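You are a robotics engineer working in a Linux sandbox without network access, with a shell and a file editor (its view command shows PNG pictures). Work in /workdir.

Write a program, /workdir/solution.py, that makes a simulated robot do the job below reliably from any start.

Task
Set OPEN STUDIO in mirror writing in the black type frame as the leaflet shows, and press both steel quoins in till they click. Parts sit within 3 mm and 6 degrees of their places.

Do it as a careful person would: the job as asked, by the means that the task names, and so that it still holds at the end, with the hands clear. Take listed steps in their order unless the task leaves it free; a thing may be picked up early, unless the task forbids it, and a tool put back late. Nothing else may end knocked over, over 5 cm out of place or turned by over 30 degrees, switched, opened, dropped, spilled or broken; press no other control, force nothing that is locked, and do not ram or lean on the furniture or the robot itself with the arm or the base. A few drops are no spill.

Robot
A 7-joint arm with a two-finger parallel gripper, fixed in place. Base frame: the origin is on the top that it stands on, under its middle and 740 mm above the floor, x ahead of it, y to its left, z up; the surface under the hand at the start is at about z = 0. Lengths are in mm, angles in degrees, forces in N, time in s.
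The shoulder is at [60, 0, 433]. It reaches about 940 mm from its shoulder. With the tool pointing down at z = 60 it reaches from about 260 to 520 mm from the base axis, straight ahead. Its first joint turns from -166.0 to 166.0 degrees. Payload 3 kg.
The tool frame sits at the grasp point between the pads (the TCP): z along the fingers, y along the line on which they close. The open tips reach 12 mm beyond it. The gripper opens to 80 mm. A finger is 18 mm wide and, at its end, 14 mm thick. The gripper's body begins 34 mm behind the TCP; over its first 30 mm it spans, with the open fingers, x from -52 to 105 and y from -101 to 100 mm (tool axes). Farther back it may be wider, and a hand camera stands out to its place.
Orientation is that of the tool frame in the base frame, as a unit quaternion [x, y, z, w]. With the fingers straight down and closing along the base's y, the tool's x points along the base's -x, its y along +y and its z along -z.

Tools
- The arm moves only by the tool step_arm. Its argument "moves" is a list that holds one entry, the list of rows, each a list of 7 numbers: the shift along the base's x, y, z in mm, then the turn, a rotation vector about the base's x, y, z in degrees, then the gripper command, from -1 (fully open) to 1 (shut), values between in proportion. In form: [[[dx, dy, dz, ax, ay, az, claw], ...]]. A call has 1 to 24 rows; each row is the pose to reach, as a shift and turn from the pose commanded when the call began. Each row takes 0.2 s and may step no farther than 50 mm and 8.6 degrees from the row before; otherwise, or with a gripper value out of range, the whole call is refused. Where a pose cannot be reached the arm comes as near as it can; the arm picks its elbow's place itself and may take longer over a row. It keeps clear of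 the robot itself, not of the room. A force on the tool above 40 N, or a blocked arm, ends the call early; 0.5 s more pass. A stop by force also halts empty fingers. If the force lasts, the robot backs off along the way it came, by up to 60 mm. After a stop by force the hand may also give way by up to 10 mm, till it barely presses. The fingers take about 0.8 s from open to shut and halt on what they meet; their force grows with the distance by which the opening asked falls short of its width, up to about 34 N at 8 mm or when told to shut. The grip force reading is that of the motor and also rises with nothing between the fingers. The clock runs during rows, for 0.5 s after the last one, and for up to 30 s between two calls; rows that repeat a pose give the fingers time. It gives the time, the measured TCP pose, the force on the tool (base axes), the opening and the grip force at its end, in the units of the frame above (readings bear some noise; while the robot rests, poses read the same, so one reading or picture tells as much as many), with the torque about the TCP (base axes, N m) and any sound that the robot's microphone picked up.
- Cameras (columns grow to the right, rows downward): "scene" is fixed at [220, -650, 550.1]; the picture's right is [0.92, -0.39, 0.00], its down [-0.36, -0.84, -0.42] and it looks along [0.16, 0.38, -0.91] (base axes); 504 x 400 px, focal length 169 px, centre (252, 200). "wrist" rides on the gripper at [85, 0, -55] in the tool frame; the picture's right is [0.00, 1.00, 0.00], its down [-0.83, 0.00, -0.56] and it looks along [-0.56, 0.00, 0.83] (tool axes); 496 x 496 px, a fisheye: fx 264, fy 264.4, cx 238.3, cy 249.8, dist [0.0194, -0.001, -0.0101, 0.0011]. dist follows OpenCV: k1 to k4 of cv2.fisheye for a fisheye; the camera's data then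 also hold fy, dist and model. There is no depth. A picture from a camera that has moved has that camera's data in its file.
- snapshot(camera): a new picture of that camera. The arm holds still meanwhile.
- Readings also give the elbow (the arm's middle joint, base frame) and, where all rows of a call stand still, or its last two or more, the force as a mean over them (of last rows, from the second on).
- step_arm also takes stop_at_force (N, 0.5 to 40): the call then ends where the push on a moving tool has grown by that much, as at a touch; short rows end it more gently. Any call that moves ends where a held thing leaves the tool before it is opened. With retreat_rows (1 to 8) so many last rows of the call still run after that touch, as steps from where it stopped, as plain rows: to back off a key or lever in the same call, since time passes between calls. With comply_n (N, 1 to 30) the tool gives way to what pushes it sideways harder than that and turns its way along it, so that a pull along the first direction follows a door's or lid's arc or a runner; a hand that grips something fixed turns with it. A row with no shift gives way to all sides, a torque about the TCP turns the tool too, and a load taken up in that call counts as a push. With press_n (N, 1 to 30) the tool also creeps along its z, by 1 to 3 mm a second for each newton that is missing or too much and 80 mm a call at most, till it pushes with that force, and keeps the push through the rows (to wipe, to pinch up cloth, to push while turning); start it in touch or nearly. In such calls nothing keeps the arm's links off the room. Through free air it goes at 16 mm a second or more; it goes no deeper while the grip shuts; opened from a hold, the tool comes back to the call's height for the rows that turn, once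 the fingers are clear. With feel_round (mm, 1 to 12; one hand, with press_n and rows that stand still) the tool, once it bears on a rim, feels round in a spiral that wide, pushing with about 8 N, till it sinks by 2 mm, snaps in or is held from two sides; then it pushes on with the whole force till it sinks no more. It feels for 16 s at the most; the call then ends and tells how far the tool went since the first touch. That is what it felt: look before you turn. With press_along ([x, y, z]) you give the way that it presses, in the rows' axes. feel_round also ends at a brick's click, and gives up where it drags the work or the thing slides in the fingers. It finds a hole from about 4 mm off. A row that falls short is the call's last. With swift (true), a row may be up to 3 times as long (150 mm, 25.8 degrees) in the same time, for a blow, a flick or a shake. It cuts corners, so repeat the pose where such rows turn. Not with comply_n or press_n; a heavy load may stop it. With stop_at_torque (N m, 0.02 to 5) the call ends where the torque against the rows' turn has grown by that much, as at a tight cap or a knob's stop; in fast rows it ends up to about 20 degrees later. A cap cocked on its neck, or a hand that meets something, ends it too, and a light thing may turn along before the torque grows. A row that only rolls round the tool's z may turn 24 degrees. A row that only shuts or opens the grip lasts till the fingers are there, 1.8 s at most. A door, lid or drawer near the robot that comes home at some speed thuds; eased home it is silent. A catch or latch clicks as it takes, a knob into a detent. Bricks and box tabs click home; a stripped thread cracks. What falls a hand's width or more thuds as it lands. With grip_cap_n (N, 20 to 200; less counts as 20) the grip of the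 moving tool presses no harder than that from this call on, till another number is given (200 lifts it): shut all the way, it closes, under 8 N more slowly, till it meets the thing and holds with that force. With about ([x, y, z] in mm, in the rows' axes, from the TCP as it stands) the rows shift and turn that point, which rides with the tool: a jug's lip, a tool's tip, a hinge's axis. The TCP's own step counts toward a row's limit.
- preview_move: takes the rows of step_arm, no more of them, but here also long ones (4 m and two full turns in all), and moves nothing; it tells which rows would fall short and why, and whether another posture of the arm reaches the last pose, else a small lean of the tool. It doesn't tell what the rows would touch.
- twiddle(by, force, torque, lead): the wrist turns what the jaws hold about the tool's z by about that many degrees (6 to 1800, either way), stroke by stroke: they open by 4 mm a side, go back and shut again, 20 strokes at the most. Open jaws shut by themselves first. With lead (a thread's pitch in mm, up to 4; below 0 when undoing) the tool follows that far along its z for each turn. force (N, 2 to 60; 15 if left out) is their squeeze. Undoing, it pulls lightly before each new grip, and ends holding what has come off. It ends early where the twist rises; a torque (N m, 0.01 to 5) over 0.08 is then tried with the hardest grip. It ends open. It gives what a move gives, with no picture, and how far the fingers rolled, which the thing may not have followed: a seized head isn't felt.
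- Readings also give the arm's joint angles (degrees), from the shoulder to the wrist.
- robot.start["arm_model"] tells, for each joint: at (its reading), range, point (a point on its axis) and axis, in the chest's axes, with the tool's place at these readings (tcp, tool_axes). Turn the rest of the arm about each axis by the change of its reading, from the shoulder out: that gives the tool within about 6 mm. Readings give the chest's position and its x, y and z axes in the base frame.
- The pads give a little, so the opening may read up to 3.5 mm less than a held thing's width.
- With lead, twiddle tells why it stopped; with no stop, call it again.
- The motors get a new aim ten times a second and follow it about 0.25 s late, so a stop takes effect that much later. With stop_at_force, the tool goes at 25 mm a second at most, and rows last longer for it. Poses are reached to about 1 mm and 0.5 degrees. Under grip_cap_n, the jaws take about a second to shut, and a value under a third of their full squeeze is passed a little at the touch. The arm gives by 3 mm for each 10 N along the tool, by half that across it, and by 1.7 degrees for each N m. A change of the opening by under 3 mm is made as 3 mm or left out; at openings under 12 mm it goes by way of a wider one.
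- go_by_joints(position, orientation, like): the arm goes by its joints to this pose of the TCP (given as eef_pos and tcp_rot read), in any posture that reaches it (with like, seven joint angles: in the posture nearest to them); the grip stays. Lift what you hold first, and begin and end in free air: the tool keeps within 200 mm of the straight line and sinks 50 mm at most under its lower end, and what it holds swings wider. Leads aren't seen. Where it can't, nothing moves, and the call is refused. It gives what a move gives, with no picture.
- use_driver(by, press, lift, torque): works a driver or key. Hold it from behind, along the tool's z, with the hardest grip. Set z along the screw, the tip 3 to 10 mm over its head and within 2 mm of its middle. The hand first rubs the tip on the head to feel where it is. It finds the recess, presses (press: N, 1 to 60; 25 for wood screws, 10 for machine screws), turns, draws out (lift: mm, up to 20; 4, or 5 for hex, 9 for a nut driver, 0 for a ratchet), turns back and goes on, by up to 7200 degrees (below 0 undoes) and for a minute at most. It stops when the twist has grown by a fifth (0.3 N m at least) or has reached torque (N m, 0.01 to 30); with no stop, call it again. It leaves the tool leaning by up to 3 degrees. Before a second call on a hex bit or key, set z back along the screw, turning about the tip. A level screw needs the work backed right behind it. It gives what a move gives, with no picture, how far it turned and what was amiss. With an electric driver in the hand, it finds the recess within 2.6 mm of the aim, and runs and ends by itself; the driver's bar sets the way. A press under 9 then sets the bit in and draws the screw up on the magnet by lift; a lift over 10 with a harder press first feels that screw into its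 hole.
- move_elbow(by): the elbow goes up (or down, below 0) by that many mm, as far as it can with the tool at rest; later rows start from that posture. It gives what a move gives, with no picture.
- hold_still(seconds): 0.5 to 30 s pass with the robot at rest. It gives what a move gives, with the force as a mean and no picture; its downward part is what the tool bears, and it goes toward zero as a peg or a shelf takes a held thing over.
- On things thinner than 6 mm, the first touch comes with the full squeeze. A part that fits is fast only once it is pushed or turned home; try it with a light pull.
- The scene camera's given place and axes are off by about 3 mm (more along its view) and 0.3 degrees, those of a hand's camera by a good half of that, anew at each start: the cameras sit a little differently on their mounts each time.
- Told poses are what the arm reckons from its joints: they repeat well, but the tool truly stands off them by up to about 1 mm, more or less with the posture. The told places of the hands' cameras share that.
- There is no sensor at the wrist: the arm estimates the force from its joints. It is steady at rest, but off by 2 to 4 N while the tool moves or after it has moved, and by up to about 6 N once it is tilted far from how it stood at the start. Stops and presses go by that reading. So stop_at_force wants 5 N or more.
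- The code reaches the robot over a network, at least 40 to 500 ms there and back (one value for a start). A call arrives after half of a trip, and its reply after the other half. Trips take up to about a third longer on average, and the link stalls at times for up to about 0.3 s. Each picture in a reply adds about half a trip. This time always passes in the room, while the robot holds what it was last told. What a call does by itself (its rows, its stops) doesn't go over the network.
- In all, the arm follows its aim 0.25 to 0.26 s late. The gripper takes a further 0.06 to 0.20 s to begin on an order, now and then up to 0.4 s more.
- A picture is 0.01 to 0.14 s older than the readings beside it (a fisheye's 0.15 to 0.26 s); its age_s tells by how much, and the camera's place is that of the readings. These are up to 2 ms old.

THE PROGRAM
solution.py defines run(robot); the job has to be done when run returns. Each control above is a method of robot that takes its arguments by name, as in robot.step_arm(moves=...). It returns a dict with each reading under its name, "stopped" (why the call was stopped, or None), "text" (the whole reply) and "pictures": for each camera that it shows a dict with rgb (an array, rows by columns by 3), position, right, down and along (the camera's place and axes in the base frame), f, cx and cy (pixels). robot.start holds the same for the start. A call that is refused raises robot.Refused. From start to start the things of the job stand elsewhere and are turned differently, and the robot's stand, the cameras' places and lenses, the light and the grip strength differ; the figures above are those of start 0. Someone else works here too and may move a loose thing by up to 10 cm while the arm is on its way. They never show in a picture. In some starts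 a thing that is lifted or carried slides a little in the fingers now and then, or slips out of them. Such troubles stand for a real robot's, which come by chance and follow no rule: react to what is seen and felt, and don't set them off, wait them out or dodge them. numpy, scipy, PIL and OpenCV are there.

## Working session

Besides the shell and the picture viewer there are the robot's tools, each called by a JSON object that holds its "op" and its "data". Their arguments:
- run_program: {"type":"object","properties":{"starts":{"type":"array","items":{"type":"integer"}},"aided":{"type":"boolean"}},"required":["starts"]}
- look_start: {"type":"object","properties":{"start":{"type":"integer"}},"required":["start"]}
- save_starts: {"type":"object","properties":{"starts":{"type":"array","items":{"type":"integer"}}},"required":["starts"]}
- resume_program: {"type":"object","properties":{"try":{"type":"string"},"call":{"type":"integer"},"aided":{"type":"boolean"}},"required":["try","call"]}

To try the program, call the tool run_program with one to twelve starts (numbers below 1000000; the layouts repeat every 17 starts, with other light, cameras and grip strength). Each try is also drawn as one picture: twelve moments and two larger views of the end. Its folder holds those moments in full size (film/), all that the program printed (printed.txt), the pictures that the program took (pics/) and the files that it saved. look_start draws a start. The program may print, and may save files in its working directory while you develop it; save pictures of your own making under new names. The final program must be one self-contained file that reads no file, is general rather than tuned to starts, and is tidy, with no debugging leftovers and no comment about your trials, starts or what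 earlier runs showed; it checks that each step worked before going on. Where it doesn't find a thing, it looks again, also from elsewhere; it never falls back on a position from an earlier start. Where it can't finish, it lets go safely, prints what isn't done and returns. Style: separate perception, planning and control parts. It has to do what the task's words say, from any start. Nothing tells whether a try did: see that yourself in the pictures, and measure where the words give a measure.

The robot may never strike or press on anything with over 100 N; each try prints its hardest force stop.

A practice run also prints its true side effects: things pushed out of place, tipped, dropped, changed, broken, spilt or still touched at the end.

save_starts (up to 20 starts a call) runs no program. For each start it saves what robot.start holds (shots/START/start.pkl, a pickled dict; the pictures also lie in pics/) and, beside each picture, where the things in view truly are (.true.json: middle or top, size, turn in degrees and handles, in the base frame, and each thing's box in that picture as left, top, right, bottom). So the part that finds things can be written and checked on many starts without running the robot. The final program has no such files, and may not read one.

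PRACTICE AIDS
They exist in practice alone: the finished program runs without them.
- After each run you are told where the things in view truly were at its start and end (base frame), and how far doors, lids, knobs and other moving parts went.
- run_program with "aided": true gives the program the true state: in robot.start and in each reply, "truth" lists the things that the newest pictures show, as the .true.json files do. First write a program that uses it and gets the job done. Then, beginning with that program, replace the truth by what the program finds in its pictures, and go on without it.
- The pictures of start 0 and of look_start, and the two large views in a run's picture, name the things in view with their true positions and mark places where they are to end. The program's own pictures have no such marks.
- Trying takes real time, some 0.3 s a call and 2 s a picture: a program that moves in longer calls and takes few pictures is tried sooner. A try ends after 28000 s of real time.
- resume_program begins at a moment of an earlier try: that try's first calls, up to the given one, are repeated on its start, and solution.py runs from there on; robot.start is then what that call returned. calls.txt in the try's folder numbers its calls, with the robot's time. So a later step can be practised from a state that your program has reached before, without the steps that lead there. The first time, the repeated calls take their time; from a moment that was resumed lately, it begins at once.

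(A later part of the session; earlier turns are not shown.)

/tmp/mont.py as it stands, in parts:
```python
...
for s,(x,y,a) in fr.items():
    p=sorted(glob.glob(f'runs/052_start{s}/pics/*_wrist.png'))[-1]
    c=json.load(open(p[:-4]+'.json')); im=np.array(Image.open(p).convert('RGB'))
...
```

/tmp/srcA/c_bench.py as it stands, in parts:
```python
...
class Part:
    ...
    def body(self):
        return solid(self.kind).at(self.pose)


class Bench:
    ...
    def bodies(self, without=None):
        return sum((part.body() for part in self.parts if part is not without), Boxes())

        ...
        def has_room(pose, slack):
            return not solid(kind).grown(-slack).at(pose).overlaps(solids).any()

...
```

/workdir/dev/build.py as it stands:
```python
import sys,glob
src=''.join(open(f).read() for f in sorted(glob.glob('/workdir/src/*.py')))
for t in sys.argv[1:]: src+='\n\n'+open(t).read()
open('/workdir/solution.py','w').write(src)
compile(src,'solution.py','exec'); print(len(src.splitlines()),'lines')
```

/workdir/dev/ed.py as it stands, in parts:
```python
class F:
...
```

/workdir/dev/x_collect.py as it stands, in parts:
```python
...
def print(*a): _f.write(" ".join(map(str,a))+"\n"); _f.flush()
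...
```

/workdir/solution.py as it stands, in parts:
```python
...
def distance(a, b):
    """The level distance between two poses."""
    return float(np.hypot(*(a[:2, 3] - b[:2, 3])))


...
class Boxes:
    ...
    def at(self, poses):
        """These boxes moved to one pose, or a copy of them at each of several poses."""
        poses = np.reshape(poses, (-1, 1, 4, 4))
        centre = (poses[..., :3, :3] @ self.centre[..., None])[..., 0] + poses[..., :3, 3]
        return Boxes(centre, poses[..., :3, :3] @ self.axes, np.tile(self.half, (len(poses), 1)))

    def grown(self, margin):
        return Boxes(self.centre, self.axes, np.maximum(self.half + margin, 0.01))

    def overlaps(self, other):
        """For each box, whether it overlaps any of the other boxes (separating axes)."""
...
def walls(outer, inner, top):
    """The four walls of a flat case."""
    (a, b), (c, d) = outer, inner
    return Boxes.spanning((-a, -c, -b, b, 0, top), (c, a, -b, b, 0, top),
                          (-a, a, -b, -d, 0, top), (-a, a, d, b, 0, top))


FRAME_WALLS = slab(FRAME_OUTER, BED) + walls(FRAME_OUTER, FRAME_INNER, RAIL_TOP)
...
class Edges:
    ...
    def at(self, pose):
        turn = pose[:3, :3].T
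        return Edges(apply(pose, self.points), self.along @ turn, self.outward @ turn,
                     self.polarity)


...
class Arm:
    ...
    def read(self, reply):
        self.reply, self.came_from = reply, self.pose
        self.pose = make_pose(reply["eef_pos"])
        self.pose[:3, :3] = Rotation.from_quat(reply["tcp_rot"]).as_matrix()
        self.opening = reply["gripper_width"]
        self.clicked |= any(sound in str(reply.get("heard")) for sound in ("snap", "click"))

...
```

```bash
cd /workdir && awk '/== place 9 /{p=1} /== place 10 /{p=0} p' runs/061_start368/dev.txt | grep -v "travel\| go \|move_elbow\|grasp\|approach " | cut -c1-190 | sed -n '1,60p'
```

```text
== place 9 U (14.0,-5.9,3.0|0.0)
562  snap 81 approach/_approach
   review U(0.5,-0.2,0.0|-0.4)
   grip U lean 0 drag 0 skew 0 axis 1 h 20
569  snap 82 inspect_frame/hover_over
   held U (1.6,0.5,0.6|-0.1,-1.9,0.0) 0.86
   AWK U -14,-7|1 from 11
570  976s advance F-0.2,-13.4,50.8 f -0.1,-1.2,0.4 w 41.0   
571  978s lower F-0.7,-13.5,33.3 f -0.1,1.0,-0.4 w 41.0   
572  979s let_go F-0.7,-13.5,33.3 f 0.9,0.9,-0.9 w 48.2   
573  981s rise F-1.3,-13.5,78.5 f -0.5,-0.5,-0.7 w 48.2   
574  snap 83 inspect_frame/verify
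   review naF(-0.0,20.9,3.0|0.0) UF(-2.1,-12.8,2.9|3.2) TF(40.5,-5.8,3.0|0.0)
578  snap 84 approach/_approach
   review naF(-0.1,25.5,3.0|-0.1) UF(-2.1,-12.9,2.9|3.2) TF(40.5,-5.8,3.0|0.0)
   grip U lean 0 drag 0 skew 0 axis 1 h 29
585  1003s lower 142.6,344.6,34.6 f 2.5,-0.2,-0.6 w 40.7 STOP stopped in row 14: GUARD  
586  1004s let_go 142.6,344.6,34.5 f 2.1,1.5,-2.0 w 47.5   
587  1006s rise 142.2,344.2,79.7 f 0.3,0.8,-0.8 w 47.5   
588  snap 85 verify/let_go
   review U(0.3,0.7,0.0|-0.0)
591  snap 86 visit/search_at
   review naF(-0.5,21.4,3.0|-0.2) OF(41.5,47.7,3.0|0.0) PF(12.4,47.7,3.0|-0.0) leF(68.7,47.7,3.0|0.0)
   discover missing []
   FORGET narrow spacer (254.9,209.5,3.1|59.4)
TROUBLE the narrow spacer part cannot be reached
592  1020s find F51.5,56.4,159.6 f 1.2,0.9,-0.3 w 79.6   
595  snap 87 visit/look_round
599  snap 88 visit/look_round
602  snap 89 visit/look_round
607  snap 90 visit/look_round
612  snap 91 approach/_approach
   review U(0.1,0.5,0.0|-0.1)
   grip U lean 0 drag 0 skew 0 axis 1 h 20
619  snap 92 inspect_frame/hover_over
   SLID U (-0.2,0.8,-3.2|-0.0,-1.6,-0.1) 0.74
620  1095s land F10.3,-25.6,55.8 f -1.7,0.7,-1.9 w 41.0   
621  1098s lower F10.6,-25.5,28.1 f 0.6,0.4,-1.3 w 41.0   
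622  1100s land F14.7,-25.3,27.7 f -2.5,-0.5,-0.8 w 41.0   
623  1102s lower F14.7,-25.4,27.1 f -0.5,0.2,0.5 w 41.0   
624  1103s let_go F14.6,-25.5,27.0 f 0.2,-0.2,-0.3 w 47.9   
625  1105s rise F14.5,-25.5,71.7 f 1.9,1.9,-0.4 w 47.9   
626  snap 93 inspect_frame/verify
   review TF(40.5,-5.8,3.0|0.0) UF(14.0,-25.1,2.9|0.1) naF(-2.4,27.0,3.0|-179.9)
629  snap 94 visit/search_at
   review leF(68.7,47.7,3.0|0.0) PF(12.4,47.7,3.0|0.0) OF(41.5,47.7,3.0|0.0) naF(-0.5,33.3,3.0|180.0)
   discover missing []
TROUBLE the narrow spacer part cannot be reached
   PUSH axis 1 0.8,-19.5,-0.1 -0
630  1124s push_home F49.1,57.7,159.5 f 0.6,0.2,-1.6 w 0.0   
633  1129s push_home F15.2,-62.5,30.5 f 0.3,0.6,0.1 w 0.0   
634  1131s push_home F14.6,-43.6,30.6 f -0.3,-0.1,0.9 w 0.0   
635  1133s push_home F15.4,-40.8,30.8 f 0.2,-3.0,-0.3 w 0.0   
636  1134s push_home F15.3,-42.2,30.4 f 0.7,-1.4,-1.1 w 0.0   
637  1136s rise F14.6,-42.4,75.4 f -0.8,1.5,0.7 w 0.0   
638  snap 95 inspect_frame/verify
   review TF(40.5,-5.9,3.0|-0.0) UF(13.9,-6.0,2.9|-0.1)
```

```bash
cd /workdir && cat > /tmp/e5.py <<'EOF'
exec(open('/workdir/dev/ed.py').read())
with F('src/c_bench.py') as f:
    f('''                if not part.seated or distance(found.pose, part.pose) > 4.5:
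''','''                shifted = distance(found.pose, part.pose) > 4.5 and self.has_room(found, part)
                if shifted or not part.seated:
''')
    f('''    def missing(self):''','''    def has_room(self, part, without=None):
        """Whether a part can lie so, among the other parts and the frame's walls."""
        others = self.bodies(without) + FRAME_WALLS.at(self.frame)
        return not part.body().grown(-2.5).overlaps(others).any()

    def missing(self):''')
    f('''            core = part.body().grown(-2.5)
            others = self.bodies() + FRAME_WALLS.at(self.frame)
            if part.kind in self.missing() and not core.overlaps(others).any():
''','''            if part.kind in self.missing() and self.has_room(part):
''')
    f('def has_room(pose, slack):','def is_free(pose, slack):')
    f('if has_room(guess, 6)','if is_free(guess, 6)')
    f('and has_room(fit.pose, 3)','and is_free(fit.pose, 3)')
EOF
python3 /tmp/e5.py; python3 dev/build.py; awk 'length>100' solution.py; python3 -m pyflakes solution.py 2>&1 | head; cat dev/mk.sh; grep -n "def advance" -A42 src/g_job.py
```

```text
2344 lines
python3.13: No module named pyflakes
#!/bin/bash
# mk.sh first last [wild]: both cores, print only the noteworthy
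export OMP_NUM_THREADS=1; m=$(( ($1+$2)/2 ))
timeout 560 python3 /workdir/dev/mock.py $1 $m $3 > /tmp/m1.txt 2>&1 &
timeout 560 python3 /workdir/dev/mock.py $((m+1)) $2 $3 > /tmp/m2.txt 2>&1; wait
cat /tmp/m1.txt /tmp/m2.txt > /tmp/m.txt; grep -v " OK$" /tmp/m.txt | cut -c1-240 | head -12; echo "$(grep -c ' OK' /tmp/m.txt) ok of $(grep -c '^[0-9]* L' /tmp/m.txt)"
441:    def advance(self, place):
442-        """Take the next step toward filling a place."""
443-        bench = self.bench
444-        if self.held:
445-            if self.held.kind != place.kind:
446-                self.put_aside()
447-            elif on_its_side(place.kind, self.grip.width):
448-                self.turn_over()
449-            elif self.grip.closing != setting_axis(place.kind) or not self.land(place):
450-                self.held.failed += (self.grip.hold,)
451-                self.put_aside(place)
452-            return
453-        if cramped(bench, self.places, bench.frame) and self.make_room():
454-            return
455-        part = part_for(bench, place, self.places)
456-        if part is None or place.kind in bench.missing():
457-            self.find(place.kind)
458-        elif place.kind == QUOIN and is_home(bench, part, place):
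459-            self.press_in(part, place)
460-        elif not (lined_up(bench, part, place) and self.push_home(part, place)):
461-            place.pushed = 0
462-            if self.take(part, lambda: direct_grips(bench, part, place, self.arm.pose)):
463-                return
464-            if self.take(part, lambda: fetching_grips(bench, part)):
465-                self.put_aside(place)
466-            elif not any(self.push_home(part, place, axis)
467-                         for axis in shoving_axes(bench, part, place)):
468-                self.look_again(part)
469-                if part in bench.parts:   # it may lie askew, which a closer look will show
470-                    bench.forget(part)
471-                raise Trouble(f"the {part.kind} part cannot be reached")
472-
473-    def open_places(self):
474-        return [place for place in self.places if not is_done(self.bench, place)]
475-
476-    def set_forme(self):
477-        """Fill the places in their order, and look the whole frame over at the end."""
478-        for _ in range(3):
479-            while self.open_places():
480-                place = self.open_places()[0]
481-                place.steps, self.arm.clicked = place.steps + 1, False
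482-                try:
483-                    self.advance(place)
```

```bash
cd /workdir && bash dev/mk.sh 0 25; rm -rf src_bak11; cp -r src src_bak11; python3 dev/build.py; cp solution.py final_062.py; grep -n -i "start [0-9]\|trial\|debug\|earlier run\|truth\|open(" solution.py | head
```

```text
6 L6 23s 477 OK quoin did not click x1;
26 ok of 26
2344 lines
```

{"op": "run_program", "data": {"starts": [800,801,802,803,804,805,806,807,808,809,810,811]}}

```text
start 800: the program ran to its end; ended at 1019 s after 571 calls; force stops 0; side effects: none; picture: runs/062_start800/film.png
truly, at the start (base frame, mm): type frame middle [457.0, 306.0, 9.0], turned 61.0 degrees; leaf block middle [280.0, 315.0, 17.0], turned 0.0 degrees; letter o block middle [200.0, 315.0, 17.0], turned -1.0 degrees; letter p block middle [200.0, 235.0, 17.0], turned -4.0 degrees; letter e block middle [280.0, 395.0, 17.0], turned 4.0 degrees; letter n block middle [200.0, 395.0, 17.0], turned -5.0 degrees; leaf block middle [643.0, 233.0, 17.0], turned 1.0 degrees; letter s block middle [280.0, 235.0, 17.0], turned 4.0 degrees; letter t block middle [120.0, 315.0, 17.0], turned -4.0 degrees; letter u block middle [703.0, 234.0, 17.0], turned 2.0 degrees; letter d block middle [120.0, 395.0, 17.0], turned 1.0 degrees; letter i block middle [96.0, 254.0, 17.0], turned 55.0 degrees; letter o block middle [743.0, 142.0, 12.0], turned 101.0 degrees; narrow spacer bar middle [706.0, 299.0, 13.0], turned 1.0 degrees; wide spacer bar middle [705.0, 349.0, 13.0], turned 1.0 degrees; spring quoin middle [649.0, 403.0, 14.0], turned 1.0 degrees
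truly, at the end (base frame, mm): type frame middle [457.0, 306.0, 9.0], turned 61.0 degrees; leaf block middle [448.0, 389.0, 15.0], turned -119.0 degrees; letter o block middle [435.0, 365.0, 15.0], turned 61.0 degrees; letter p block middle [421.0, 340.0, 15.0], turned 61.0 degrees; letter e block middle [410.0, 319.0, 15.0], turned 61.0 degrees; letter n block middle [397.0, 295.0, 15.0], turned 61.0 degrees; leaf block middle [383.0, 270.0, 15.0], turned 61.0 degrees; letter s block middle [495.0, 361.0, 15.0], turned 61.0 degrees; letter t block middle [482.0, 338.0, 15.0], turned 61.0 degrees; letter u block middle [469.0, 315.0, 15.0], turned 61.0 degrees; letter d block middle [455.0, 289.0, 15.0], turned 61.0 degrees; letter i block middle [444.0, 269.0, 15.0], turned -119.0 degrees; letter o block middle [433.0, 248.0, 15.0], turned 61.0 degrees; narrow spacer bar middle [439.0, 315.0, 11.0], turned 61.0 degrees; wide spacer bar middle [488.0, 289.0, 11.0], turned 61.0 degrees; spring quoin middle [526.0, 313.0, 12.0], turned 61.0 degrees
Trying again, as the fingers met something beside the E part.
OPEN STUDIO is set and both quoins have clicked.

start 801: the program ran to its end; ended at 825 s after 549 calls; force stops 0; side effects: none; picture: runs/062_start801/film.png
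truly, at the start (base frame, mm): type frame middle [449.0, 274.0, 9.0], turned 97.0 degrees; leaf block middle [289.0, 322.0, 17.0], turned -3.0 degrees; letter o block middle [209.0, 326.0, 17.0], turned -4.0 degrees; letter p block middle [206.0, 246.0, 17.0], turned -6.0 degrees; letter e block middle [292.0, 402.0, 17.0], turned 1.0 degrees; letter n block middle [212.0, 406.0, 17.0], turned -7.0 degrees; leaf block middle [640.0, 221.0, 17.0], turned 2.0 degrees; letter s block middle [286.0, 243.0, 17.0], turned 2.0 degrees; letter t block middle [129.0, 329.0, 17.0], turned -7.0 degrees; letter u block middle [813.0, 248.0, 17.0], turned 43.0 degrees; letter d block middle [133.0, 409.0, 17.0], turned -1.0 degrees; letter i block middle [148.0, 260.0, 17.0], turned 144.0 degrees; letter o block middle [725.0, 127.0, 12.0], turned 70.0 degrees; narrow spacer bar middle [703.0, 288.0, 13.0], turned 2.0 degrees; wide spacer bar middle [701.0, 338.0, 13.0], turned 2.0 degrees; spring quoin middle [644.0, 391.0, 14.0], turned 2.0 degrees
truly, at the end (base frame, mm): type frame middle [449.0, 274.0, 9.0], turned 97.0 degrees; leaf block middle [393.0, 337.0, 15.0], turned -83.0 degrees; letter o block middle [397.0, 310.0, 15.0], turned -83.0 degrees; letter p block middle [400.0, 281.0, 15.0], turned 97.0 degrees; letter e block middle [403.0, 257.0, 15.0], turned 97.0 degrees; letter n block middle [406.0, 230.0, 15.0], turned 97.0 degrees; leaf block middle [410.0, 201.0, 15.0], turned 97.0 degrees; letter s block middle [447.0, 341.0, 15.0], turned 97.0 degrees; letter t block middle [450.0, 315.0, 15.0], turned 97.0 degrees; letter u block middle [453.0, 289.0, 15.0], turned 97.0 degrees; letter d block middle [457.0, 259.0, 15.0], turned 97.0 degrees;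 letter i block middle [460.0, 237.0, 15.0], turned 97.0 degrees; letter o block middle [463.0, 214.0, 15.0], turned 97.0 degrees; narrow spacer bar middle [428.0, 271.0, 11.0], turned 97.0 degrees; wide spacer bar middle [484.0, 278.0, 11.0], turned -83.0 degrees; spring quoin middle [501.0, 320.0, 12.0], turned -83.0 degrees
Trying again, as the quoin part met something in the frame.
OPEN STUDIO is set and both quoins have clicked.

start 802: the program ran to its end; ended at 865 s after 532 calls; force stops 0; side effects: none; picture: runs/062_start802/film.png
truly, at the start (base frame, mm): type frame middle [355.0, -54.0, 9.0], turned -92.0 degrees; leaf block middle [328.0, 117.0, 17.0], turned -89.0 degrees; letter o block middle [326.0, 197.0, 17.0], turned -90.0 degrees; letter p block middle [246.0, 195.0, 17.0], turned -92.0 degrees; letter e block middle [408.0, 119.0, 17.0], turned -85.0 degrees; letter n block middle [406.0, 199.0, 17.0], turned -93.0 degrees; leaf block middle [217.0, -242.0, 17.0], turned -87.0 degrees; letter s block middle [248.0, 115.0, 17.0], turned -85.0 degrees; letter t block middle [324.0, 277.0, 17.0], turned -93.0 degrees; letter u block middle [221.0, -302.0, 17.0], turned -86.0 degrees; letter d block middle [404.0, 279.0, 17.0], turned -87.0 degrees; letter i block middle [212.0, 293.0, 17.0], turned -178.0 degrees; letter o block middle [243.0, -357.0, 17.0], turned -16.0 degrees; narrow spacer bar middle [286.0, -304.0, 13.0], turned -87.0 degrees; wide spacer bar middle [336.0, -301.0, 13.0], turned -87.0 degrees; spring quoin middle [388.0, -243.0, 14.0], turned -87.0 degrees
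truly, at the end (base frame, mm): type frame middle [356.0, -53.0, 9.0], turned -92.0 degrees; leaf block middle [401.0, -123.0, 15.0], turned -92.0 degrees; letter o block middle [402.0, -96.0, 15.0], turned -92.0 degrees; letter p block middle [403.0, -67.0, 15.0], turned -92.0 degrees; letter e block middle [404.0, -44.0, 15.0], turned -92.0 degrees; letter n block middle [405.0, -16.0, 15.0], turned -92.0 degrees; leaf block middle [405.0, 12.0, 15.0], turned -92.0 degrees; letter s block middle [347.0, -119.0, 15.0], turned -92.0 degrees; letter t block middle [348.0, -93.0, 15.0], turned -92.0 degrees; letter u block middle [349.0, -67.0, 15.0], turned -92.0 degrees; letter d block middle [350.0, -37.0, 15.0], turned -92.0 degrees; letter i block middle [351.0, -15.0, 15.0], turned 88.0 degrees; letter o block middle [351.0, 8.0, 15.0], turned 88.0 degrees; narrow spacer bar middle [376.0, -54.0, 11.0], turned -92.0 degrees; wide spacer bar middle [320.0, -52.0, 11.0], turned -92.0 degrees; spring quoin middle [298.0, -90.0, 12.0], turned -92.0 degrees
OPEN STUDIO is set and both quoins have clicked.

start 803: the program ran to its end; ended at 1050 s after 610 calls; force stops 0; side effects: none; picture: runs/062_start803/film.png
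truly, at the start (base frame, mm): type frame middle [338.0, -458.0, 9.0], turned 166.0 degrees; leaf block middle [315.0, -280.0, 17.0], turned -90.0 degrees; letter o block middle [315.0, -200.0, 17.0], turned -91.0 degrees; letter p block middle [235.0, -200.0, 17.0], turned -94.0 degrees; letter e block middle [395.0, -280.0, 17.0], turned -86.0 degrees; letter n block middle [395.0, -200.0, 17.0], turned -95.0 degrees; leaf block middle [230.0, -640.0, 17.0], turned -90.0 degrees; letter s block middle [235.0, -280.0, 17.0], turned -86.0 degrees; letter t block middle [315.0, -120.0, 17.0], turned -94.0 degrees; letter u block middle [221.0, -741.0, 17.0], turned 82.0 degrees; letter d block middle [395.0, -120.0, 17.0], turned -89.0 degrees; letter i block middle [224.0, -151.0, 17.0], turned 178.0 degrees; letter o block middle [69.0, -723.0, 12.0], turned 174.0 degrees; narrow spacer bar middle [295.0, -705.0, 13.0], turned -90.0 degrees; wide spacer bar middle [345.0, -705.0, 13.0], turned -90.0 degrees; spring quoin middle [400.0, -650.0, 14.0], turned -90.0 degrees
truly, at the end (base frame, mm): type frame middle [337.0, -458.0, 9.0], turned 166.0 degrees; leaf block middle [259.0, -487.0, 15.0], turned -14.0 degrees; letter o block middle [285.0, -494.0, 15.0], turned 166.0 degrees; letter p block middle [313.0, -501.0, 15.0], turned 166.0 degrees; letter e block middle [336.0, -507.0, 15.0], turned 166.0 degrees; letter n block middle [363.0, -514.0, 15.0], turned 166.0 degrees; leaf block middle [391.0, -521.0, 15.0], turned -14.0 degrees; letter s block middle [275.0, -436.0, 15.0], turned 166.0 degrees; letter t block middle [300.0, -442.0, 15.0], turned 166.0 degrees; letter u block middle [325.0, -449.0, 15.0], turned 166.0 degrees; letter d block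 middle [354.0, -456.0, 15.0], turned 166.0 degrees; letter i block middle [376.0, -462.0, 15.0], turned 166.0 degrees; letter o block middle [399.0, -467.0, 15.0], turned 166.0 degrees; narrow spacer bar middle [332.0, -478.0, 11.0], turned -14.0 degrees; wide spacer bar middle [346.0, -424.0, 11.0], turned 166.0 degrees; spring quoin middle [314.0, -394.0, 12.0], turned -14.0 degrees
Trying again, as the quoin part met something in the frame.
OPEN STUDIO is set and both quoins have clicked.

start 804: the program ran to its end; ended at 901 s after 577 calls; force stops 0; side effects: none; picture: runs/062_start804/film.png
truly, at the start (base frame, mm): type frame middle [366.0, -448.0, 9.0], turned -87.0 degrees; leaf block middle [315.0, -280.0, 17.0], turned -90.0 degrees; letter o block middle [315.0, -200.0, 17.0], turned -91.0 degrees; letter p block middle [235.0, -200.0, 17.0], turned -94.0 degrees; letter e block middle [395.0, -280.0, 17.0], turned -86.0 degrees; letter n block middle [395.0, -200.0, 17.0], turned -95.0 degrees; leaf block middle [232.0, -647.0, 17.0], turned -89.0 degrees; letter s block middle [235.0, -280.0, 17.0], turned -86.0 degrees; letter t block middle [315.0, -120.0, 17.0], turned -94.0 degrees; letter u block middle [233.0, -707.0, 17.0], turned -88.0 degrees; letter d block middle [395.0, -120.0, 17.0], turned -89.0 degrees; letter i block middle [215.0, -154.0, 17.0], turned 53.0 degrees; letter o block middle [145.0, -747.0, 12.0], turned -86.0 degrees; narrow spacer bar middle [299.0, -710.0, 13.0], turned -89.0 degrees; wide spacer bar middle [349.0, -709.0, 13.0], turned -89.0 degrees; spring quoin middle [402.0, -652.0, 14.0], turned -89.0 degrees
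truly, at the end (base frame, mm): type frame middle [368.0, -448.0, 9.0], turned -87.0 degrees; leaf block middle [419.0, -514.0, 15.0], turned -87.0 degrees; letter o block middle [418.0, -487.0, 15.0], turned -87.0 degrees; letter p block middle [416.0, -458.0, 15.0], turned -87.0 degrees; letter e block middle [415.0, -435.0, 15.0], turned -87.0 degrees; letter n block middle [414.0, -407.0, 15.0], turned -87.0 degrees; leaf block middle [412.0, -379.0, 15.0], turned -87.0 degrees; letter s block middle [365.0, -515.0, 15.0], turned -87.0 degrees; letter t block middle [364.0, -489.0, 15.0], turned -87.0 degrees; letter u block middle [362.0, -462.0, 15.0], turned -87.0 degrees; letter d block middle [361.0, -433.0, 15.0], turned -87.0 degrees; letter i block middle [360.0, -410.0, 15.0], turned 93.0 degrees; letter o block middle [358.0, -387.0, 15.0], turned -87.0 degrees; narrow spacer bar middle [389.0, -447.0, 11.0], turned -87.0 degrees; wide spacer bar middle [333.0, -451.0, 11.0], turned -87.0 degrees; spring quoin middle [313.0, -490.0, 12.0], turned -87.0 degrees
Trying again, as the leaf part slipped out.
OPEN STUDIO is set and both quoins have clicked.

start 805: the program ran to its end; ended at 965 s after 608 calls; force stops 0; side effects: none; picture: runs/062_start805/film.png
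truly, at the start (base frame, mm): type frame middle [473.0, 308.0, 9.0], turned -79.0 degrees; leaf block middle [289.0, 330.0, 17.0], turned 3.0 degrees; letter o block middle [209.0, 325.0, 17.0], turned 2.0 degrees; letter p block middle [178.0, 265.0, 17.0], turned -15.0 degrees; letter e block middle [285.0, 409.0, 17.0], turned 7.0 degrees; letter n block middle [205.0, 405.0, 17.0], turned -2.0 degrees; leaf block middle [640.0, 230.0, 17.0], turned 0.0 degrees; letter s block middle [293.0, 250.0, 17.0], turned 7.0 degrees; letter t block middle [129.0, 321.0, 17.0], turned -1.0 degrees; letter u block middle [700.0, 230.0, 17.0], turned 1.0 degrees; letter d block middle [125.0, 401.0, 17.0], turned 4.0 degrees; letter i block middle [108.0, 233.0, 17.0], turned -81.0 degrees; letter o block middle [728.0, 120.0, 12.0], turned 72.0 degrees; narrow spacer bar middle [705.0, 295.0, 13.0], turned 0.0 degrees; wide spacer bar middle [705.0, 345.0, 13.0], turned 0.0 degrees; spring quoin middle [650.0, 400.0, 14.0], turned 0.0 degrees
truly, at the end (base frame, mm): type frame middle [473.0, 308.0, 9.0], turned -79.0 degrees; leaf block middle [532.0, 249.0, 15.0], turned -79.0 degrees; letter o block middle [527.0, 276.0, 15.0], turned -79.0 degrees; letter p block middle [522.0, 305.0, 15.0], turned -79.0 degrees; letter e block middle [518.0, 328.0, 15.0], turned -79.0 degrees; letter n block middle [513.0, 355.0, 15.0], turned -79.0 degrees; leaf block middle [507.0, 383.0, 15.0], turned 101.0 degrees; letter s block middle [479.0, 242.0, 15.0], turned -79.0 degrees; letter t block middle [474.0, 267.0, 15.0], turned -79.0 degrees; letter u block middle [469.0, 293.0, 15.0], turned -79.0 degrees; letter d block middle [464.0, 323.0, 15.0], turned -79.0 degrees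; letter i block middle [460.0, 345.0, 15.0], turned 101.0 degrees; letter o block middle [455.0, 368.0, 15.0], turned 101.0 degrees; narrow spacer bar middle [493.0, 311.0, 11.0], turned 101.0 degrees; wide spacer bar middle [438.0, 302.0, 11.0], turned 101.0 degrees; spring quoin middle [424.0, 259.0, 12.0], turned -80.0 degrees
OPEN STUDIO is set and both quoins have clicked.

start 806: the program ran to its end; ended at 853 s after 585 calls; force stops 0; side effects: none; picture: runs/062_start806/film.png
truly, at the start (base frame, mm): type frame middle [462.0, 342.0, 9.0], turned 0.0 degrees; leaf block middle [280.0, 315.0, 17.0], turned 0.0 degrees; letter o block middle [200.0, 315.0, 17.0], turned -1.0 degrees; letter p block middle [228.0, 251.0, 17.0], turned 40.0 degrees; letter e block middle [280.0, 395.0, 17.0], turned 4.0 degrees; letter n block middle [200.0, 395.0, 17.0], turned -5.0 degrees; leaf block middle [640.0, 230.0, 17.0], turned 0.0 degrees; letter s block middle [280.0, 235.0, 17.0], turned 4.0 degrees; letter t block middle [120.0, 315.0, 17.0], turned -4.0 degrees; letter u block middle [700.0, 230.0, 17.0], turned 1.0 degrees; letter d block middle [120.0, 395.0, 17.0], turned 1.0 degrees; letter i block middle [120.0, 235.0, 17.0], turned -5.0 degrees; letter o block middle [747.0, 134.0, 12.0], turned 112.0 degrees; narrow spacer bar middle [705.0, 295.0, 13.0], turned 0.0 degrees; wide spacer bar middle [705.0, 345.0, 13.0], turned 0.0 degrees; spring quoin middle [650.0, 400.0, 14.0], turned 0.0 degrees
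truly, at the end (base frame, mm): type frame middle [462.0, 344.0, 9.0], turned 0.0 degrees; leaf block middle [530.0, 392.0, 15.0], turned 1.0 degrees; letter o block middle [503.0, 392.0, 15.0], turned 0.0 degrees; letter p block middle [474.0, 392.0, 15.0], turned 0.0 degrees; letter e block middle [450.0, 391.0, 15.0], turned 0.0 degrees; letter n block middle [423.0, 391.0, 15.0], turned 0.0 degrees; leaf block middle [394.0, 391.0, 15.0], turned 0.0 degrees; letter s block middle [528.0, 338.0, 15.0], turned 0.0 degrees; letter t block middle [502.0, 338.0, 15.0], turned 0.0 degrees; letter u block middle [476.0, 338.0, 15.0], turned 0.0 degrees; letter d block middle [446.0, 337.0, 15.0], turned 0.0 degrees; letter i block middle [424.0, 337.0, 15.0], turned 0.0 degrees; letter o block middle [401.0, 337.0, 15.0], turned -180.0 degrees; narrow spacer bar middle [462.0, 364.0, 11.0], turned 0.0 degrees; wide spacer bar middle [463.0, 308.0, 11.0], turned 1.0 degrees; spring quoin middle [501.0, 287.0, 12.0], turned 0.0 degrees
Trying again, as the O part slipped out.
OPEN STUDIO is set and both quoins have clicked.

start 807: the program ran to its end; ended at 1034 s after 622 calls; force stops 1, the hardest at 40 N; side effects: none; picture: runs/062_start807/film.png
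truly, at the start (base frame, mm): type frame middle [333.0, -152.0, 9.0], turned -87.0 degrees; leaf block middle [316.0, 12.0, 17.0], turned -94.0 degrees; letter o block middle [322.0, 92.0, 17.0], turned -95.0 degrees; letter p block middle [231.0, 120.0, 17.0], turned 75.0 degrees; letter e block middle [396.0, 6.0, 17.0], turned -90.0 degrees; letter n block middle [402.0, 86.0, 17.0], turned -99.0 degrees; leaf block middle [230.0, -340.0, 17.0], turned -90.0 degrees; letter s block middle [237.0, 17.0, 17.0], turned -90.0 degrees; letter t block middle [328.0, 171.0, 17.0], turned -98.0 degrees; letter u block middle [104.0, -406.0, 12.0], turned -141.0 degrees; letter d block middle [408.0, 166.0, 17.0], turned -93.0 degrees; letter i block middle [271.0, 178.0, 17.0], turned -87.0 degrees; letter o block middle [254.0, -523.0, 17.0], turned -51.0 degrees; narrow spacer bar middle [295.0, -405.0, 13.0], turned -90.0 degrees; wide spacer bar middle [345.0, -405.0, 13.0], turned -90.0 degrees; spring quoin middle [400.0, -350.0, 14.0], turned -90.0 degrees
truly, at the end (base frame, mm): type frame middle [334.0, -152.0, 9.0], turned -87.0 degrees; leaf block middle [385.0, -218.0, 15.0], turned -87.0 degrees; letter o block middle [384.0, -191.0, 15.0], turned -87.0 degrees; letter p block middle [382.0, -162.0, 15.0], turned -87.0 degrees; letter e block middle [381.0, -139.0, 15.0], turned -87.0 degrees; letter n block middle [379.0, -111.0, 15.0], turned -87.0 degrees; leaf block middle [378.0, -83.0, 15.0], turned -87.0 degrees; letter s block middle [331.0, -219.0, 15.0], turned -87.0 degrees; letter t block middle [330.0, -193.0, 15.0], turned -87.0 degrees; letter u block middle [328.0, -166.0, 15.0], turned -87.0 degrees; letter d block middle [327.0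, -137.0, 15.0], turned -87.0 degrees; letter i block middle [325.0, -115.0, 15.0], turned -87.0 degrees; letter o block middle [324.0, -90.0, 15.0], turned -87.0 degrees; narrow spacer bar middle [354.0, -151.0, 11.0], turned -87.0 degrees; wide spacer bar middle [298.0, -153.0, 11.0], turned -87.0 degrees; spring quoin middle [279.0, -194.0, 12.0], turned -87.0 degrees
Trying again, as the P part slipped out.
Trying again, as the grip on the quoin part failed.
OPEN STUDIO is set and both quoins have clicked.

start 808: the program ran to its end; ended at 942 s after 512 calls; force stops 0; side effects: none; picture: runs/062_start808/film.png
truly, at the start (base frame, mm): type frame middle [451.0, -37.0, 9.0], turned 49.0 degrees; leaf block middle [350.0, 95.0, 17.0], turned -45.0 degrees; letter o block middle [293.0, 152.0, 17.0], turned -46.0 degrees; letter p block middle [244.0, 83.0, 17.0], turned 176.0 degrees; letter e block middle [407.0, 152.0, 17.0], turned -41.0 degrees; letter n block middle [350.0, 209.0, 17.0], turned -50.0 degrees; leaf block middle [544.0, -219.0, 17.0], turned -45.0 degrees; letter s block middle [293.0, 39.0, 17.0], turned -41.0 degrees; letter t block middle [237.0, 209.0, 17.0], turned -49.0 degrees; letter u block middle [526.0, -339.0, 12.0], turned 21.0 degrees; letter d block middle [293.0, 265.0, 17.0], turned -44.0 degrees; letter i block middle [211.0, 140.0, 17.0], turned 26.0 degrees; letter o block middle [660.0, -308.0, 17.0], turned -97.0 degrees; narrow spacer bar middle [636.0, -219.0, 13.0], turned -45.0 degrees; wide spacer bar middle [672.0, -184.0, 13.0], turned -45.0 degrees; spring quoin middle [672.0, -106.0, 14.0], turned -45.0 degrees
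truly, at the end (base frame, mm): type frame middle [451.0, -36.0, 9.0], turned 49.0 degrees; leaf block middle [459.0, 47.0, 15.0], turned -131.0 degrees; letter o block middle [441.0, 26.0, 15.0], turned -131.0 degrees; letter p block middle [422.0, 4.0, 15.0], turned 49.0 degrees; letter e block middle [407.0, -14.0, 15.0], turned 49.0 degrees; letter n block middle [389.0, -34.0, 15.0], turned 49.0 degrees; leaf block middle [370.0, -56.0, 15.0], turned 49.0 degrees; letter s block middle [499.0, 10.0, 15.0], turned 49.0 degrees; letter t block middle [482.0, -10.0, 15.0], turned 49.0 degrees; letter u block middle [464.0, -30.0, 15.0], turned 49.0 degrees; letter d block middle [445.0, -52.0, 15.0], turned 49.0 degrees; letter i block middle [430.0, -69.0, 15.0], turned -131.0 degrees; letter o block middle [415.0, -87.0, 15.0], turned -131.0 degrees; narrow spacer bar middle [435.0, -23.0, 11.0], turned 49.0 degrees; wide spacer bar middle [477.0, -60.0, 11.0], turned 49.0 degrees; spring quoin middle [519.0, -44.0, 12.0], turned 49.0 degrees
OPEN STUDIO is set and both quoins have clicked.

start 809: the program ran to its end; ended at 1230 s after 810 calls; force stops 0; side effects: none; picture: runs/062_start809/film.png
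truly, at the start (base frame, mm): type frame middle [468.0, 340.0, 9.0], turned 161.0 degrees; leaf block middle [280.0, 315.0, 17.0], turned 0.0 degrees; letter o block middle [200.0, 315.0, 17.0], turned -1.0 degrees; letter p block middle [229.0, 230.0, 17.0], turned 170.0 degrees; letter e block middle [280.0, 395.0, 17.0], turned 4.0 degrees; letter n block middle [200.0, 395.0, 17.0], turned -5.0 degrees; leaf block middle [640.0, 230.0, 17.0], turned 0.0 degrees; letter s block middle [280.0, 235.0, 17.0], turned 4.0 degrees; letter t block middle [120.0, 315.0, 17.0], turned -4.0 degrees; letter u block middle [700.0, 230.0, 17.0], turned 1.0 degrees; letter d block middle [120.0, 395.0, 17.0], turned 1.0 degrees; letter i block middle [175.0, 228.0, 17.0], turned -11.0 degrees; letter o block middle [786.0, 247.0, 17.0], turned 176.0 degrees; narrow spacer bar middle [705.0, 295.0, 13.0], turned 0.0 degrees; wide spacer bar middle [705.0, 345.0, 13.0], turned 0.0 degrees; spring quoin middle [650.0, 400.0, 14.0], turned 0.0 degrees
truly, at the end (base frame, mm): type frame middle [467.0, 340.0, 9.0], turned 161.0 degrees; leaf block middle [387.0, 316.0, 15.0], turned -19.0 degrees; letter o block middle [413.0, 308.0, 15.0], turned -18.0 degrees; letter p block middle [440.0, 298.0, 15.0], turned 162.0 degrees; letter e block middle [463.0, 291.0, 15.0], turned 162.0 degrees; letter n block middle [489.0, 282.0, 15.0], turned 162.0 degrees; leaf block middle [516.0, 273.0, 15.0], turned -19.0 degrees; letter s block middle [287.0, 374.0, 17.0], turned -180.0 degrees; letter t block middle [436.0, 377.0, 15.0], turned 161.0 degrees; letter u block middle [700.0, 230.0, 17.0], turned 1.0 degrees; letter d block middle [120.0, 395.0, 17.0], turned 1.0 degrees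; letter i block middle [175.0, 228.0, 17.0], turned -11.0 degrees; letter o block middle [786.0, 247.0, 17.0], turned 176.0 degrees; narrow spacer bar middle [461.0, 320.0, 11.0], turned -19.0 degrees; wide spacer bar middle [705.0, 345.0, 13.0], turned 0.0 degrees; spring quoin middle [650.0, 400.0, 14.0], turned 0.0 degrees
Trying again, as the T part slipped out.
Stopped: the S part could not be set.
Not done: S, T, U, D, I, O, wide spacer, quoin, quoin

start 810: the program ran to its end; ended at 894 s after 595 calls; force stops 1, the hardest at 40 N; side effects: none; picture: runs/062_start810/film.png
truly, at the start (base frame, mm): type frame middle [274.0, 198.0, 9.0], turned 60.0 degrees; leaf block middle [138.0, 308.0, 17.0], turned -45.0 degrees; letter o block middle [81.0, 364.0, 17.0], turned -46.0 degrees; letter p block middle [25.0, 308.0, 17.0], turned -49.0 degrees; letter e block middle [194.0, 364.0, 17.0], turned -41.0 degrees; letter n block middle [138.0, 421.0, 17.0], turned -50.0 degrees; leaf block middle [332.0, -7.0, 17.0], turned -45.0 degrees; letter s block middle [81.0, 251.0, 17.0], turned -41.0 degrees; letter t block middle [25.0, 421.0, 17.0], turned -49.0 degrees; letter u block middle [313.0, -113.0, 12.0], turned -71.0 degrees; letter d block middle [81.0, 477.0, 17.0], turned -44.0 degrees; letter i block middle [-38.0, 339.0, 17.0], turned 24.0 degrees; letter o block middle [459.0, -108.0, 17.0], turned 69.0 degrees; narrow spacer bar middle [424.0, -7.0, 13.0], turned -45.0 degrees; wide spacer bar middle [460.0, 28.0, 13.0], turned -45.0 degrees; spring quoin middle [460.0, 106.0, 14.0], turned -45.0 degrees
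truly, at the end (base frame, mm): type frame middle [273.0, 200.0, 9.0], turned 60.0 degrees; leaf block middle [266.0, 283.0, 15.0], turned -120.0 degrees; letter o block middle [252.0, 259.0, 15.0], turned -120.0 degrees; letter p block middle [238.0, 234.0, 15.0], turned 60.0 degrees; letter e block middle [226.0, 214.0, 15.0], turned 60.0 degrees; letter n block middle [212.0, 190.0, 15.0], turned 60.0 degrees; leaf block middle [197.0, 164.0, 15.0], turned 60.0 degrees; letter s block middle [311.0, 254.0, 15.0], turned 60.0 degrees; letter t block middle [298.0, 231.0, 15.0], turned 60.0 degrees; letter u block middle [285.0, 208.0, 15.0], turned 60.0 degrees; letter d block middle [270.0, 182.0, 15.0], turned 60.0 degrees; letter i block middle [259.0, 163.0, 15.0], turned -120.0 degrees; letter o block middle [247.0, 142.0, 15.0], turned 60.0 degrees; narrow spacer bar middle [255.0, 209.0, 11.0], turned 60.0 degrees; wide spacer bar middle [303.0, 181.0, 11.0], turned 60.0 degrees; spring quoin middle [341.0, 205.0, 12.0], turned 60.0 degrees
Trying again, as the quoin part slipped out.
Trying again, as the quoin part met something in the frame.
OPEN STUDIO is set and both quoins have clicked.

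start 811: the program ran to its end; ended at 1180 s after 638 calls; force stops 0; side effects: none; picture: runs/062_start811/film.png
truly, at the start (base frame, mm): type frame middle [458.0, -45.0, 9.0], turned 35.0 degrees; leaf block middle [357.0, 93.0, 17.0], turned -49.0 degrees; letter o block middle [304.0, 153.0, 17.0], turned -50.0 degrees; letter p block middle [255.0, 77.0, 17.0], turned -74.0 degrees; letter e block middle [417.0, 145.0, 17.0], turned -45.0 degrees; letter n block middle [364.0, 205.0, 17.0], turned -54.0 degrees; leaf block middle [530.0, -220.0, 17.0], turned -48.0 degrees; letter s block middle [297.0, 40.0, 17.0], turned -45.0 degrees; letter t block middle [251.0, 213.0, 17.0], turned -53.0 degrees; letter u block middle [554.0, -370.0, 12.0], turned -125.0 degrees; letter d block middle [311.0, 266.0, 17.0], turned -48.0 degrees; letter i block middle [200.0, 169.0, 17.0], turned -77.0 degrees; letter o block middle [639.0, -340.0, 17.0], turned -132.0 degrees; narrow spacer bar middle [622.0, -225.0, 13.0], turned -48.0 degrees; wide spacer bar middle [660.0, -192.0, 13.0], turned -48.0 degrees; spring quoin middle [664.0, -114.0, 14.0], turned -48.0 degrees
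truly, at the end (base frame, mm): type frame middle [458.0, -43.0, 9.0], turned 35.0 degrees; leaf block middle [486.0, 36.0, 15.0], turned -145.0 degrees; letter o block middle [464.0, 20.0, 15.0], turned -145.0 degrees; letter p block middle [440.0, 3.0, 15.0], turned 35.0 degrees; letter e block middle [421.0, -10.0, 15.0], turned 35.0 degrees; letter n block middle [399.0, -26.0, 15.0], turned 35.0 degrees; leaf block middle [375.0, -43.0, 15.0], turned 35.0 degrees; letter s block middle [516.0, -9.0, 15.0], turned 35.0 degrees; letter t block middle [495.0, -24.0, 15.0], turned 35.0 degrees; letter u block middle [473.0, -40.0, 15.0], turned 35.0 degrees; letter d block middle [449.0, -57.0, 15.0], turned 35.0 degrees; letter i block middle [431.0, -70.0, 15.0], turned -145.0 degrees; letter o block middle [411.0, -84.0, 15.0], turned -145.0 degrees; narrow spacer bar middle [446.0, -26.0, 11.0], turned 35.0 degrees; wide spacer bar middle [478.0, -72.0, 11.0], turned 35.0 degrees; spring quoin middle [523.0, -66.0, 12.0], turned 35.0 degrees
Trying again, as the narrow spacer part was not where it had been.
OPEN STUDIO is set and both quoins have clicked.
```

```bash
cd /workdir && cmp solution.py final_062.py && cat runs/062_start809/printed.txt && ls runs/062_start809/pics | wc -l && python3 - <<'EOF'
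import numpy as np
t=np.radians(161.3); R=np.array([[np.cos(t),-np.sin(t)],[np.sin(t),np.cos(t)]])
print('T in frame', (np.array([436,377])-[467,340])@R)
EOF
cat /tmp/mont.py; cat /tmp/meas.py | head -30; grep -c snapshot runs/062_start809/calls.txt; ls runs/062_start809/pics/*wrist.png | sed 's/.*\///; s/_wrist.png//' | tr '\n' ' '
```

```text
Trying again, as the T part slipped out.
Stopped: the S part could not be set.
Not done: S, T, U, D, I, O, wide spacer, quoin, quoin
230
T in frame [ 41.22619926 -25.10777757]
import numpy as np, cv2, json, glob
from PIL import Image, ImageDraw
fr={337:(98,534,44),338:(330,-83,-88),340:(311,-456,-89),342:(449,275,97),344:(338,-458,165),346:(472,310,-80),347:(462,343,1),348:(333,-152,-87),349:(451,-36,49),350:(468,340,161),352:(458,-45,35),354:(98,534,44)}
tiles=[]
for s,(x,y,a) in fr.items():
    p=sorted(glob.glob(f'runs/052_start{s}/pics/*_wrist.png'))[-1]
    c=json.load(open(p[:-4]+'.json')); im=np.array(Image.open(p).convert('RGB'))
    if s==337: print(c.keys())
    u,v=np.meshgrid(np.arange(-105,105,0.5),np.arange(90,-90,-0.5))
    t=np.radians(a); P=np.stack([x+u*np.cos(t)-v*np.sin(t),y+u*np.sin(t)+v*np.cos(t),0*u+22],-1)-np.array(c['position'])
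    X,Y,Z=[P@np.array(c[k]) for k in('right','down','along')]
    r=np.hypot(X,Y); th=np.arctan2(r,Z); k=c['dist']; td=th*(1+k[0]*th**2+k[1]*th**4+k[2]*th**6+k[3]*th**8)
    mx=c['f']*td*X/r+c['cx']; my=c['fy']*td*Y/r+c['cy']
    o=cv2.remap(im,mx.astype('f4'),my.astype('f4'),cv2.INTER_CUBIC)
    o=(255*(o/255.)**0.75).astype('u1')
    I=Image.fromarray(o); ImageDraw.Draw(I).text((4,4),str(s),fill=(255,0,0)); tiles.append(np.array(I))
M=np.vstack([np.hstack(tiles[i:i+4]) for i in (0,4,8)])
Image.fromarray(M).save('v/end052.png')
import numpy as np, importlib.util
sp=importlib.util.spec_from_file_location('s','/workdir/solution.py'); s=importlib.util.module_from_spec(sp); import sys; sys.modules['s']=s; sp.loader.exec_module(s)
D={
337:"98 534 44;115 616 44;95 597 44;74 577 44;57 561 44;37 542 44;16 522 44;151 575 44;132 557 44;113 539 44;91 518 44;75 503 44;58 487 -136;84 549 44;123 508 44;166 520 43",
338:"330 -83 -88;380 -150 -88;379 -123 -88;378 -94 -88;377 -70 -88;376 -42 -88;375 -14 -88;326 -150 -88;325 -124 -88;324 -98 -88;323 -68 -88;322 -46 92;321 -22 -88;351 -83 -88;295 -84 -88;275 -124 -88",
340:"311 -456 -89;360 -524 -89;360 -497 -89;359 -468 -89;359 -445 -89;358 -417 -89;358 -388 -89;306 -523 -89;306 -497 -89;305 -470 -89;305 -441 -89;304 -418 -89;304 -395 -89;332 -456 -89;276 -457 -89;255 -496 -90",
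342:"449 275 97;393 337 -83;396 310 -83;400 281 97;403 258 97;406 231 97;409 202 97;447 341 97;450 316 97;453 289 97;457 260 97;459 237 97;462 214 97;428 272 97;484 279 -83;500 320 -83",
344:"338 -458 165;260 -487 165;286 -494 165;314 -502 165;337 -508 165;363 -515 165;391 -522 -15;276 -436 165;301 -442 165;326 -449 165;355 -457 165;377 -462 165;399 -468 165;332 -478 -15;347 -424 -15;315 -394 -15",
346:"472 310 -80;531 251 -80;527 278 -80;521 306 -80;517 329 -80;512 356 -80;507 384 100;478 244 -80;473 269 -80;468 295 -80;463 324 -80;459 346 -80;455 369 100;493 313 100;437 303 100;423 261 -80",
347:"462 343 1;530 392 1;503 391 1;474 391 1;450 391 1;423 391 1;394 390 1;528 338 1;502 337 1;476 337 1;446 337 1;424 337 1;399 336 -179;462 364 1;462 308 0;501 287 0",
348:"333 -152 -87;385 -218 -87;383 -191 -87;382 -162 -87;381 -139 -87;379 -111 -87;378 -83 -87;331 -219 -87;329 -193 -87;328 -167 -87;326 -137 -87;325 -114 -87;324 -91 -87;354 -151 -87;298 -155 -87;279 -194 -87",
349:"451 -36 49;460 47 -131;442 27 -131;423 5 49;407 -13 49;389 -34 49;371 -56 49;499 10 49;482 -9 49;465 -29 49;445 -52 49;431 -69 -131;415 -86 -131;435 -22 49;478 -59 49;519 -44 49",
350:"468 340 161;387 316 -19;413 308 -19;441 298 161;463 291 161;489 282 161;518 272 -19;407 367 161;431 358 161;457 350 161;485 340 161;506 333 -19;528 326 161;462 320 -19;479 373 -19;449 406 -19",
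352:"458 -45 35;487 34 -145;464 18 -145;440 2 35;421 -12 35;398 -28 35;374 -44 35;516 -12 35;494 -27 35;473 -42 35;448 -59 35;430 -72 -145;411 -85 -145;446 -27 35;477 -74 35;522 -69 35",
354:"98 534 44;114 616 44;95 597 44;74 577 44;57 561 44;37 542 44;16 522 44;150 576 44;131 558 44;112 539 44;91 519 44;75 503 44;58 487 -136;83 549 44;123 509 44;165 520 44"}
P=s.lay_out(); order=[0,1,2,3,4,5,7,8,9,10,11,12,6,13,14]
print([P[i].kind for i in order], s.REVERSIBLE)
for k,t in D.items():
    A=np.array([[float(x) for x in r.split()] for r in t.split(';')]); f=A[0]; a=np.radians(f[2])
    R=np.array([[np.cos(a),np.sin(a)],[-np.sin(a),np.cos(a)]])
    e=[np.hypot(*(R@(r[:2]-f[:2])-P[i].home[:2,3])) for r,i in zip(A[1:],order)]
    tn=[abs(s.wrap(r[2]-f[2],180 if P[i].kind in s.REVERSIBLE else 360)) for r,i in zip(A[1:],order)]
    print(k,'max off %.1f mm (%s), max turn %.0f'%(max(e),P[order[int(np.argmax(e))]].kind,max(tn)))
113
000 005 009 016 020 026 031 037 042 046 051 060 068 079 084 092 100 111 115 124 132 143 149 159 166 172 181 189 200 205 215 223 234 238 247 257 268 272 281 286 297 301 311 318 328 334 346 350 360 367 372 383 388 391 395 401 409 416 423 434 438 449 454 464 469 479 484 494 499 509 514 524 530 540 545 556 562 573 578 588 594 605 610 620 625 637 642 653 658 670 675 686 691 703 708 719 724 735 740 752 757 768 773 784 790 801 806 817 822 834 839 850 855 866 
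```

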